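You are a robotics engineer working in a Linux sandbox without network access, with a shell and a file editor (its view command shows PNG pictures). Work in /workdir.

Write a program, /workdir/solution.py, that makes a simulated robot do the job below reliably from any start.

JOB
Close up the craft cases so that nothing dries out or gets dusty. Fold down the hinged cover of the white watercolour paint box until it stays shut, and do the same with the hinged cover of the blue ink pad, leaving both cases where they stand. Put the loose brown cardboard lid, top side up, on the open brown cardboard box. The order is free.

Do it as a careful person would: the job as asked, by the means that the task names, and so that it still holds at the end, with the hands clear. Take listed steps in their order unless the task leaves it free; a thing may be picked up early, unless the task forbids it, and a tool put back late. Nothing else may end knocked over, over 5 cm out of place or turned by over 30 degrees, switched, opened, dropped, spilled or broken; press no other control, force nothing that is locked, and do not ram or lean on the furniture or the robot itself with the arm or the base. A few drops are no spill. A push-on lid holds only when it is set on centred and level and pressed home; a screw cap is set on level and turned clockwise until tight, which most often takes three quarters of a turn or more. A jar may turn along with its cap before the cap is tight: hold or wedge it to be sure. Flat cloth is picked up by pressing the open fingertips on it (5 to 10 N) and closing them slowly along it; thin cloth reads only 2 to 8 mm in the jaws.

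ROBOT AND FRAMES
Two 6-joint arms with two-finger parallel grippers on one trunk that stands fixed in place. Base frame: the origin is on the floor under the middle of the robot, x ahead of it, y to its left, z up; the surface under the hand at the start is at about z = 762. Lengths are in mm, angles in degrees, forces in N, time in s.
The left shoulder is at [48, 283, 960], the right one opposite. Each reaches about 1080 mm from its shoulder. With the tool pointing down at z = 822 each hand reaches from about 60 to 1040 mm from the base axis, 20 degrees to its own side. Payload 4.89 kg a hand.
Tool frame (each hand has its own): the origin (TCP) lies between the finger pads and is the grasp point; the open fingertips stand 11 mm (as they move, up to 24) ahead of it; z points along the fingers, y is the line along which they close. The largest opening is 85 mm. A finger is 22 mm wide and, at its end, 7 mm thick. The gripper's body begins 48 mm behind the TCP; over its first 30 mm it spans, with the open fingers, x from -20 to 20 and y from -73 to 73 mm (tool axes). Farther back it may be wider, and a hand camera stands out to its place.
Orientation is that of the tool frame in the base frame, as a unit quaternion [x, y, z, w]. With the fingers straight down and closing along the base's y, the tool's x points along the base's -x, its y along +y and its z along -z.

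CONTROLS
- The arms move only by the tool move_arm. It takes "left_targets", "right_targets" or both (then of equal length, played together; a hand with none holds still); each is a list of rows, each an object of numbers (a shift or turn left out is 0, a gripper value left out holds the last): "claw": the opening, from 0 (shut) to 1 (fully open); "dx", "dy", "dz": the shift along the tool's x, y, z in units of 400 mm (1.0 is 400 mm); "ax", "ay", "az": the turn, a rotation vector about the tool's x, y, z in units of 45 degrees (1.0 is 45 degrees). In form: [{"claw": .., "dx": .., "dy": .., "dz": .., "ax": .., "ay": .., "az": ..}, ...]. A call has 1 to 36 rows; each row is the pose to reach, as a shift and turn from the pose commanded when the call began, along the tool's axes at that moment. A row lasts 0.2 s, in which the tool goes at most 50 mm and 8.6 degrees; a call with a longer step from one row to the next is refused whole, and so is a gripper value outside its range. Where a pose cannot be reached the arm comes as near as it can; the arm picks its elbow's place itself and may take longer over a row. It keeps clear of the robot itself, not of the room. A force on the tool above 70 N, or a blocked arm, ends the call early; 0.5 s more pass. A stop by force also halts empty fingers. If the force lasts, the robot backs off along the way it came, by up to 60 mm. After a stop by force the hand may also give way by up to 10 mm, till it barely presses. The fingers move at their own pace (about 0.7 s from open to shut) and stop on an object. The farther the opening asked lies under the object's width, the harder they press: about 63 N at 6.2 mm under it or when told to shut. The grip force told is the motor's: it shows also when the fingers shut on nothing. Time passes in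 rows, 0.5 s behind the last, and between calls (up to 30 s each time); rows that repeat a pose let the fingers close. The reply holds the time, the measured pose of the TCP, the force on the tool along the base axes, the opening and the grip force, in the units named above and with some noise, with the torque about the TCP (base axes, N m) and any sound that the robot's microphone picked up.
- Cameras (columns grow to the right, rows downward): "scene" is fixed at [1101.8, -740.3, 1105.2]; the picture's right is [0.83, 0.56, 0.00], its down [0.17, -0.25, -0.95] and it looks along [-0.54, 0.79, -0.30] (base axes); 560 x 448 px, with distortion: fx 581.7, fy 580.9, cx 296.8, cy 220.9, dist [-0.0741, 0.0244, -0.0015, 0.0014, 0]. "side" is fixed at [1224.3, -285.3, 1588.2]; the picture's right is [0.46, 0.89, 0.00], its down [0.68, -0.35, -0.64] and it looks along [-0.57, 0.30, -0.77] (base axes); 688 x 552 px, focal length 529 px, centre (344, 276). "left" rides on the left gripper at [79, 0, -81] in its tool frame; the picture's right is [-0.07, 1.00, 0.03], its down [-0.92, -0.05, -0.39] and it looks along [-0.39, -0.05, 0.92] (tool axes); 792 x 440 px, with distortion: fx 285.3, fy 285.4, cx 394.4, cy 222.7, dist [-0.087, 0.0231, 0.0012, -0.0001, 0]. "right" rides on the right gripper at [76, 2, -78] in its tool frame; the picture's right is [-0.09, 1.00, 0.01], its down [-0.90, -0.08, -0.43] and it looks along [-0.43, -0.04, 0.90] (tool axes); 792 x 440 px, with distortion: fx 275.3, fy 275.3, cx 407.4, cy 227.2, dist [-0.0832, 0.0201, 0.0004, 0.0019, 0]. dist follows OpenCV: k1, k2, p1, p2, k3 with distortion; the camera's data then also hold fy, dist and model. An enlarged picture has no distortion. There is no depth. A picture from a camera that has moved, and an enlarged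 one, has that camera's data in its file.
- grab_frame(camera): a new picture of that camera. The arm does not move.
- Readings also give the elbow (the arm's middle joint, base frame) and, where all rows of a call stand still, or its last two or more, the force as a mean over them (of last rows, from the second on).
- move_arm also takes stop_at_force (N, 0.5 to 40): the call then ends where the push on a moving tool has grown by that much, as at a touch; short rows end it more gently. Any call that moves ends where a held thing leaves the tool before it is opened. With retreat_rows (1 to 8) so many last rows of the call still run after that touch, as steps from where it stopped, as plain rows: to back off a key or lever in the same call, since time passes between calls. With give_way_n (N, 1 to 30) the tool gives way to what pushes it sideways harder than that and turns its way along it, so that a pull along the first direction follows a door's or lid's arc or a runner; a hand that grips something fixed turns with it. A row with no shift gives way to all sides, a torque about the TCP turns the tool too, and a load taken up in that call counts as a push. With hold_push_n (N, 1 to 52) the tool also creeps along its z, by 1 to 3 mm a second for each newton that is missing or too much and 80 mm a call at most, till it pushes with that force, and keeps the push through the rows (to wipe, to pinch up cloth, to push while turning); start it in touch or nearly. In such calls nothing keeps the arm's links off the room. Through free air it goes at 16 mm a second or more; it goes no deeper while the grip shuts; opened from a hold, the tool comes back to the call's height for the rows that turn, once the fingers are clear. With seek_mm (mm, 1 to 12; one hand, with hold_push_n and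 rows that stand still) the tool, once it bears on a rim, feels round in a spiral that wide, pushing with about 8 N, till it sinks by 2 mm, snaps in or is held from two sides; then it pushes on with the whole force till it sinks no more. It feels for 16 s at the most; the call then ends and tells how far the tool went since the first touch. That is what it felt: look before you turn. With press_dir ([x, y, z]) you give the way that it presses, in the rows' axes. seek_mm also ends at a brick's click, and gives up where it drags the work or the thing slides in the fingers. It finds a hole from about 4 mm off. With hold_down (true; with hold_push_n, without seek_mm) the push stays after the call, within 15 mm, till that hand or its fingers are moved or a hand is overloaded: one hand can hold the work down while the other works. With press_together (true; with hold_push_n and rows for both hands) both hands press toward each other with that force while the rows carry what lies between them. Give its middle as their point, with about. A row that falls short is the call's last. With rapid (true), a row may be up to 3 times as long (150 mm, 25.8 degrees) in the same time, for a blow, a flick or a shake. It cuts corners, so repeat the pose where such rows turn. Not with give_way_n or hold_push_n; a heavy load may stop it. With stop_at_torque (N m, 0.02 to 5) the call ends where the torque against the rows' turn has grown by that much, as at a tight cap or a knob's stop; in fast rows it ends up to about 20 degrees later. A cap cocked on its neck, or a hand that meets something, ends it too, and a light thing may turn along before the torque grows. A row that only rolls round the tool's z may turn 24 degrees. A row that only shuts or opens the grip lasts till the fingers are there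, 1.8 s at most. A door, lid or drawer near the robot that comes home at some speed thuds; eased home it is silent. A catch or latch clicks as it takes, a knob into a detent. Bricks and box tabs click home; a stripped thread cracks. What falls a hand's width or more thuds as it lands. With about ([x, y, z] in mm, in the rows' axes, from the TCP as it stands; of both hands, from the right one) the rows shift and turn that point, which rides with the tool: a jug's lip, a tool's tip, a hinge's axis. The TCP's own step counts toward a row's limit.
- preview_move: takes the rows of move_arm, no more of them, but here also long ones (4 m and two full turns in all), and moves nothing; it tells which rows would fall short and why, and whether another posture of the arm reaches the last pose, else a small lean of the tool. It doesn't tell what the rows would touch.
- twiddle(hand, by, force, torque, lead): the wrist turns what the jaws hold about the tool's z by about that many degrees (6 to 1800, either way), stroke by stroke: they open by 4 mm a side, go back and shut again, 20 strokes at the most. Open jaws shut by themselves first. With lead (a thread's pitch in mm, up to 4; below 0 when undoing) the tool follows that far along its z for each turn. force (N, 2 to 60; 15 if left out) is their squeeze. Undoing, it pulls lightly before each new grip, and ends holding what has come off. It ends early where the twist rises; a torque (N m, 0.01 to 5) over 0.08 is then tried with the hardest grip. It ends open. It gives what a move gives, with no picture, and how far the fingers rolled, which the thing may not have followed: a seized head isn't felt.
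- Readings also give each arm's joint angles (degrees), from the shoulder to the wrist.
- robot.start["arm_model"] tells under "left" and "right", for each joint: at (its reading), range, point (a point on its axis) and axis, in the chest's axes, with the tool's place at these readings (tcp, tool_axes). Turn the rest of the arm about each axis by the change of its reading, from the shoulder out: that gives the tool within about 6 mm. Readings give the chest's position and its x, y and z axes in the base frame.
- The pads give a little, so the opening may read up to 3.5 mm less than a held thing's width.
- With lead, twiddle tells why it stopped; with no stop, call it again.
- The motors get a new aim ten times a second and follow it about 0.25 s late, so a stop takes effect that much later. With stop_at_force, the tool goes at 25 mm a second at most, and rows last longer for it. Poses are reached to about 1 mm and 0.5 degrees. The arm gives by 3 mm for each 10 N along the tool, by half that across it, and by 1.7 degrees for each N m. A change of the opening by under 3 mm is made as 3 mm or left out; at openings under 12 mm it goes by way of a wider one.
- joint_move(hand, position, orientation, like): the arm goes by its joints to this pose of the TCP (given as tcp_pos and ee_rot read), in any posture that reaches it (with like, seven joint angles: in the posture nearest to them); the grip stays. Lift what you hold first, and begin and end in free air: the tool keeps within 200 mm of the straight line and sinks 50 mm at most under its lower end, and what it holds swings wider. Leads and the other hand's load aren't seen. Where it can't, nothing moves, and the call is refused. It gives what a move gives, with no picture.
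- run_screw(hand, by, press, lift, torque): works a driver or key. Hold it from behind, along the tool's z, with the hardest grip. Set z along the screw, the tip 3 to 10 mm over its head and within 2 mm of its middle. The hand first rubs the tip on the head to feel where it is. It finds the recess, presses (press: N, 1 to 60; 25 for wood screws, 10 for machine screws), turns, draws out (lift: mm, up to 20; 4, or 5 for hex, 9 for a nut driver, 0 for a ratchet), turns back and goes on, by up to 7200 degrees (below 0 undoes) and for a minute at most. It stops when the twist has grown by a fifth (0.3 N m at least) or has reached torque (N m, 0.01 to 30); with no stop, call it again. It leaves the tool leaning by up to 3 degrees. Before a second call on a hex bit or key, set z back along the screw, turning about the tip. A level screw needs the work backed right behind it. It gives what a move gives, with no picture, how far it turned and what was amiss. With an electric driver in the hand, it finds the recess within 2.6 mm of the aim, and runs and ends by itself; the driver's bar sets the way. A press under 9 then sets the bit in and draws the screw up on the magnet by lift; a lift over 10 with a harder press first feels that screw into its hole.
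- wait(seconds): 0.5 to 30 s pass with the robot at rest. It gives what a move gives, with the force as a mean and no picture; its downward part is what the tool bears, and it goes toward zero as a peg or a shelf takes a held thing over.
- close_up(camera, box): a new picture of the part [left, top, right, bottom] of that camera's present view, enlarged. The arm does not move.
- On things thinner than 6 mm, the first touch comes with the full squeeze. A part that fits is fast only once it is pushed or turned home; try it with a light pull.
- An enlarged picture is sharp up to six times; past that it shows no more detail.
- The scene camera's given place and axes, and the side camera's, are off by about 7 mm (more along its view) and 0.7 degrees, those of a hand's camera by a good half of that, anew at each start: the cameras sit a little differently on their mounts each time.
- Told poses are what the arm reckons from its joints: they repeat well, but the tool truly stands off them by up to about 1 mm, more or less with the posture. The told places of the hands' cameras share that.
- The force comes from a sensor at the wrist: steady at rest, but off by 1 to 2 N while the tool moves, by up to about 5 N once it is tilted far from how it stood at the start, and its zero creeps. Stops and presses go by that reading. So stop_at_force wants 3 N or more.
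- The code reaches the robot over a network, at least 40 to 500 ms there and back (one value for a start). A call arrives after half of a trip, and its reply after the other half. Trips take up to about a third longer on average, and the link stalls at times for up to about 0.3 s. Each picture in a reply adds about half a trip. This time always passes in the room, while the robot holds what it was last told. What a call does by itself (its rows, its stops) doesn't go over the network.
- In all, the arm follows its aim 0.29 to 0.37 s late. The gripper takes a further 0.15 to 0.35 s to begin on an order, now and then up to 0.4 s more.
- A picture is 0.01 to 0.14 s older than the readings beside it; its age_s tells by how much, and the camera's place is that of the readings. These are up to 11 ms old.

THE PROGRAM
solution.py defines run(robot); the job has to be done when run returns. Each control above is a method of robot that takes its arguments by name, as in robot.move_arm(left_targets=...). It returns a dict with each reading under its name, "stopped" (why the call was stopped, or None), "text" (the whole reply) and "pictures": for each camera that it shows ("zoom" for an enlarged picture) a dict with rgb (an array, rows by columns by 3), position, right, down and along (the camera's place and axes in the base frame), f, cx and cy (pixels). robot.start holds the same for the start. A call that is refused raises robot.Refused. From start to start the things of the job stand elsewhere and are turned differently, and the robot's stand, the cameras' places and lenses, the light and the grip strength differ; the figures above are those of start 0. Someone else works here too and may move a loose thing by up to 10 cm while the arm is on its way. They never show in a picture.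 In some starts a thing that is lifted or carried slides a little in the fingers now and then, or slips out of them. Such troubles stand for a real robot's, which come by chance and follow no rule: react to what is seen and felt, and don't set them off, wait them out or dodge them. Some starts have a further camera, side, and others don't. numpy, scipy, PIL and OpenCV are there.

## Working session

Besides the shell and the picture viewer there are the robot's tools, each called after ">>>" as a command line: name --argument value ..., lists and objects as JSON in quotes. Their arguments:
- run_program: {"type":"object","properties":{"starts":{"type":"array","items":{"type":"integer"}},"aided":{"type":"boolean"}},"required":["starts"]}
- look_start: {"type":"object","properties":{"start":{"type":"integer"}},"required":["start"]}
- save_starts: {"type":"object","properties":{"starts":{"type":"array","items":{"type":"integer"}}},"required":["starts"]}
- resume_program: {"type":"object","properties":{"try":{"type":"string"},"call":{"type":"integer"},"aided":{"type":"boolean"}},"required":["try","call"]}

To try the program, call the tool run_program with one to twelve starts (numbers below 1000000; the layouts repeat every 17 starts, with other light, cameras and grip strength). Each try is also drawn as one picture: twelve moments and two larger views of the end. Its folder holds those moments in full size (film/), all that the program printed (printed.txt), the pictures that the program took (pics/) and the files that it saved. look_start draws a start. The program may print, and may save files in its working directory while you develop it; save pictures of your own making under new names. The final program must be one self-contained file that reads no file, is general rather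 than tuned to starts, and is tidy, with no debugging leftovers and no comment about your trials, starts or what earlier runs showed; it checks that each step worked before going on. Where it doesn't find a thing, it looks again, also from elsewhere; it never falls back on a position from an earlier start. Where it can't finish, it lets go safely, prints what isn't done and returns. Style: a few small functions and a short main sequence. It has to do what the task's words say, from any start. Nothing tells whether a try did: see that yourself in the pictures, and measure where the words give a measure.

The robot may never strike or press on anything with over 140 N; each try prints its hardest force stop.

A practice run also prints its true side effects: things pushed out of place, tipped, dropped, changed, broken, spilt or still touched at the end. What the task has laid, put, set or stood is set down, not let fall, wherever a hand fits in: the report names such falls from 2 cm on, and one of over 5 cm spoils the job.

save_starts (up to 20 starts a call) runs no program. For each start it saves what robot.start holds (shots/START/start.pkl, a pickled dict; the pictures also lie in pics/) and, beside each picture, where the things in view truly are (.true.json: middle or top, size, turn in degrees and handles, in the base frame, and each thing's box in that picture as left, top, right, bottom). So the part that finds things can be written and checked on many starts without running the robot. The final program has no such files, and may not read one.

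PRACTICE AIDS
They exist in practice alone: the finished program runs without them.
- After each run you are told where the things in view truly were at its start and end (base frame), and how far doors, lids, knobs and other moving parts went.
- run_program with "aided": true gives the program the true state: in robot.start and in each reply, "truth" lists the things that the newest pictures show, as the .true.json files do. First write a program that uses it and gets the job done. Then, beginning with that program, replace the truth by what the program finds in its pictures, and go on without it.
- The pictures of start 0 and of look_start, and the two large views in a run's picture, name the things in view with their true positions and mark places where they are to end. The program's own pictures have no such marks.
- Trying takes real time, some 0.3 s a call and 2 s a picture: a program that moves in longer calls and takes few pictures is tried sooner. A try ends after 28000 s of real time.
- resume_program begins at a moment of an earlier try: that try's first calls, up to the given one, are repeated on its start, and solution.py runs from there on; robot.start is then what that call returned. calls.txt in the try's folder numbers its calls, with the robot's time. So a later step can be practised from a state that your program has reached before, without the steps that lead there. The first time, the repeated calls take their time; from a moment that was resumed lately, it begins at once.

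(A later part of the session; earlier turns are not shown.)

View /tmp/retries_053.png

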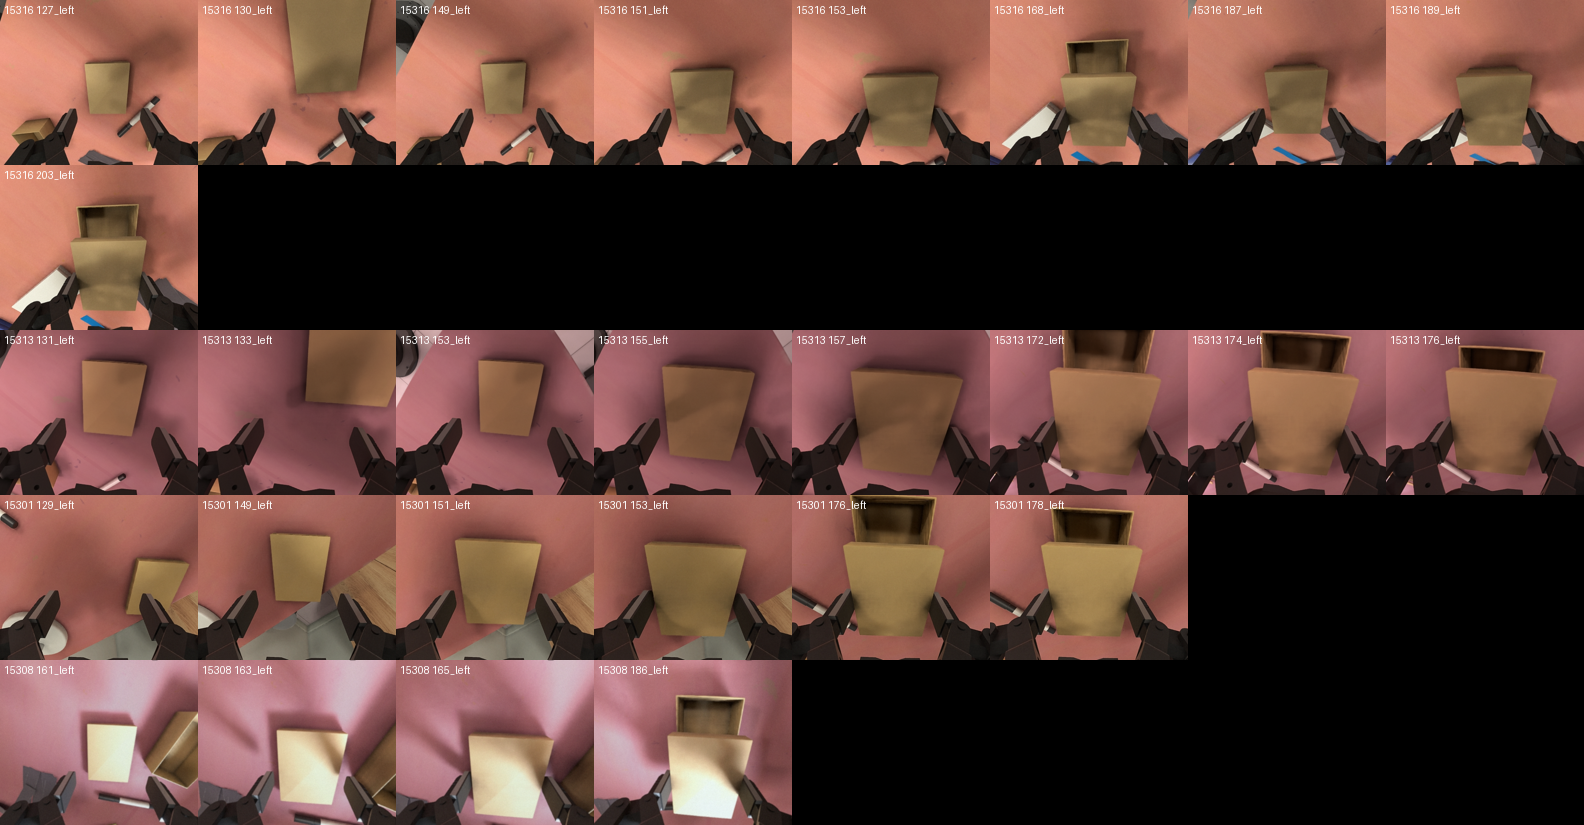

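```bash
cd /workdir && cmp solution.py final.py && echo same && python -m py_compile solution.py && wc -l solution.py && grep -nE "open\(|truth|imwrite|pickle|\.save\(|debug|TODO" solution.py; ls -d */ | head -30; ls -dt */*053* 2>/dev/null | head -20
```

```text
same
731 solution.py
__pycache__/
pics/
runs/
shots/
start0/
v/
runs/053_start15316
runs/053_start15308
runs/053_start15314
runs/053_start15300
runs/053_start15306
runs/053_start15301
runs/053_start15313
runs/053_start15310
runs/053_start15312
runs/053_start15303
runs/053_start15315
runs/053_start11915
```

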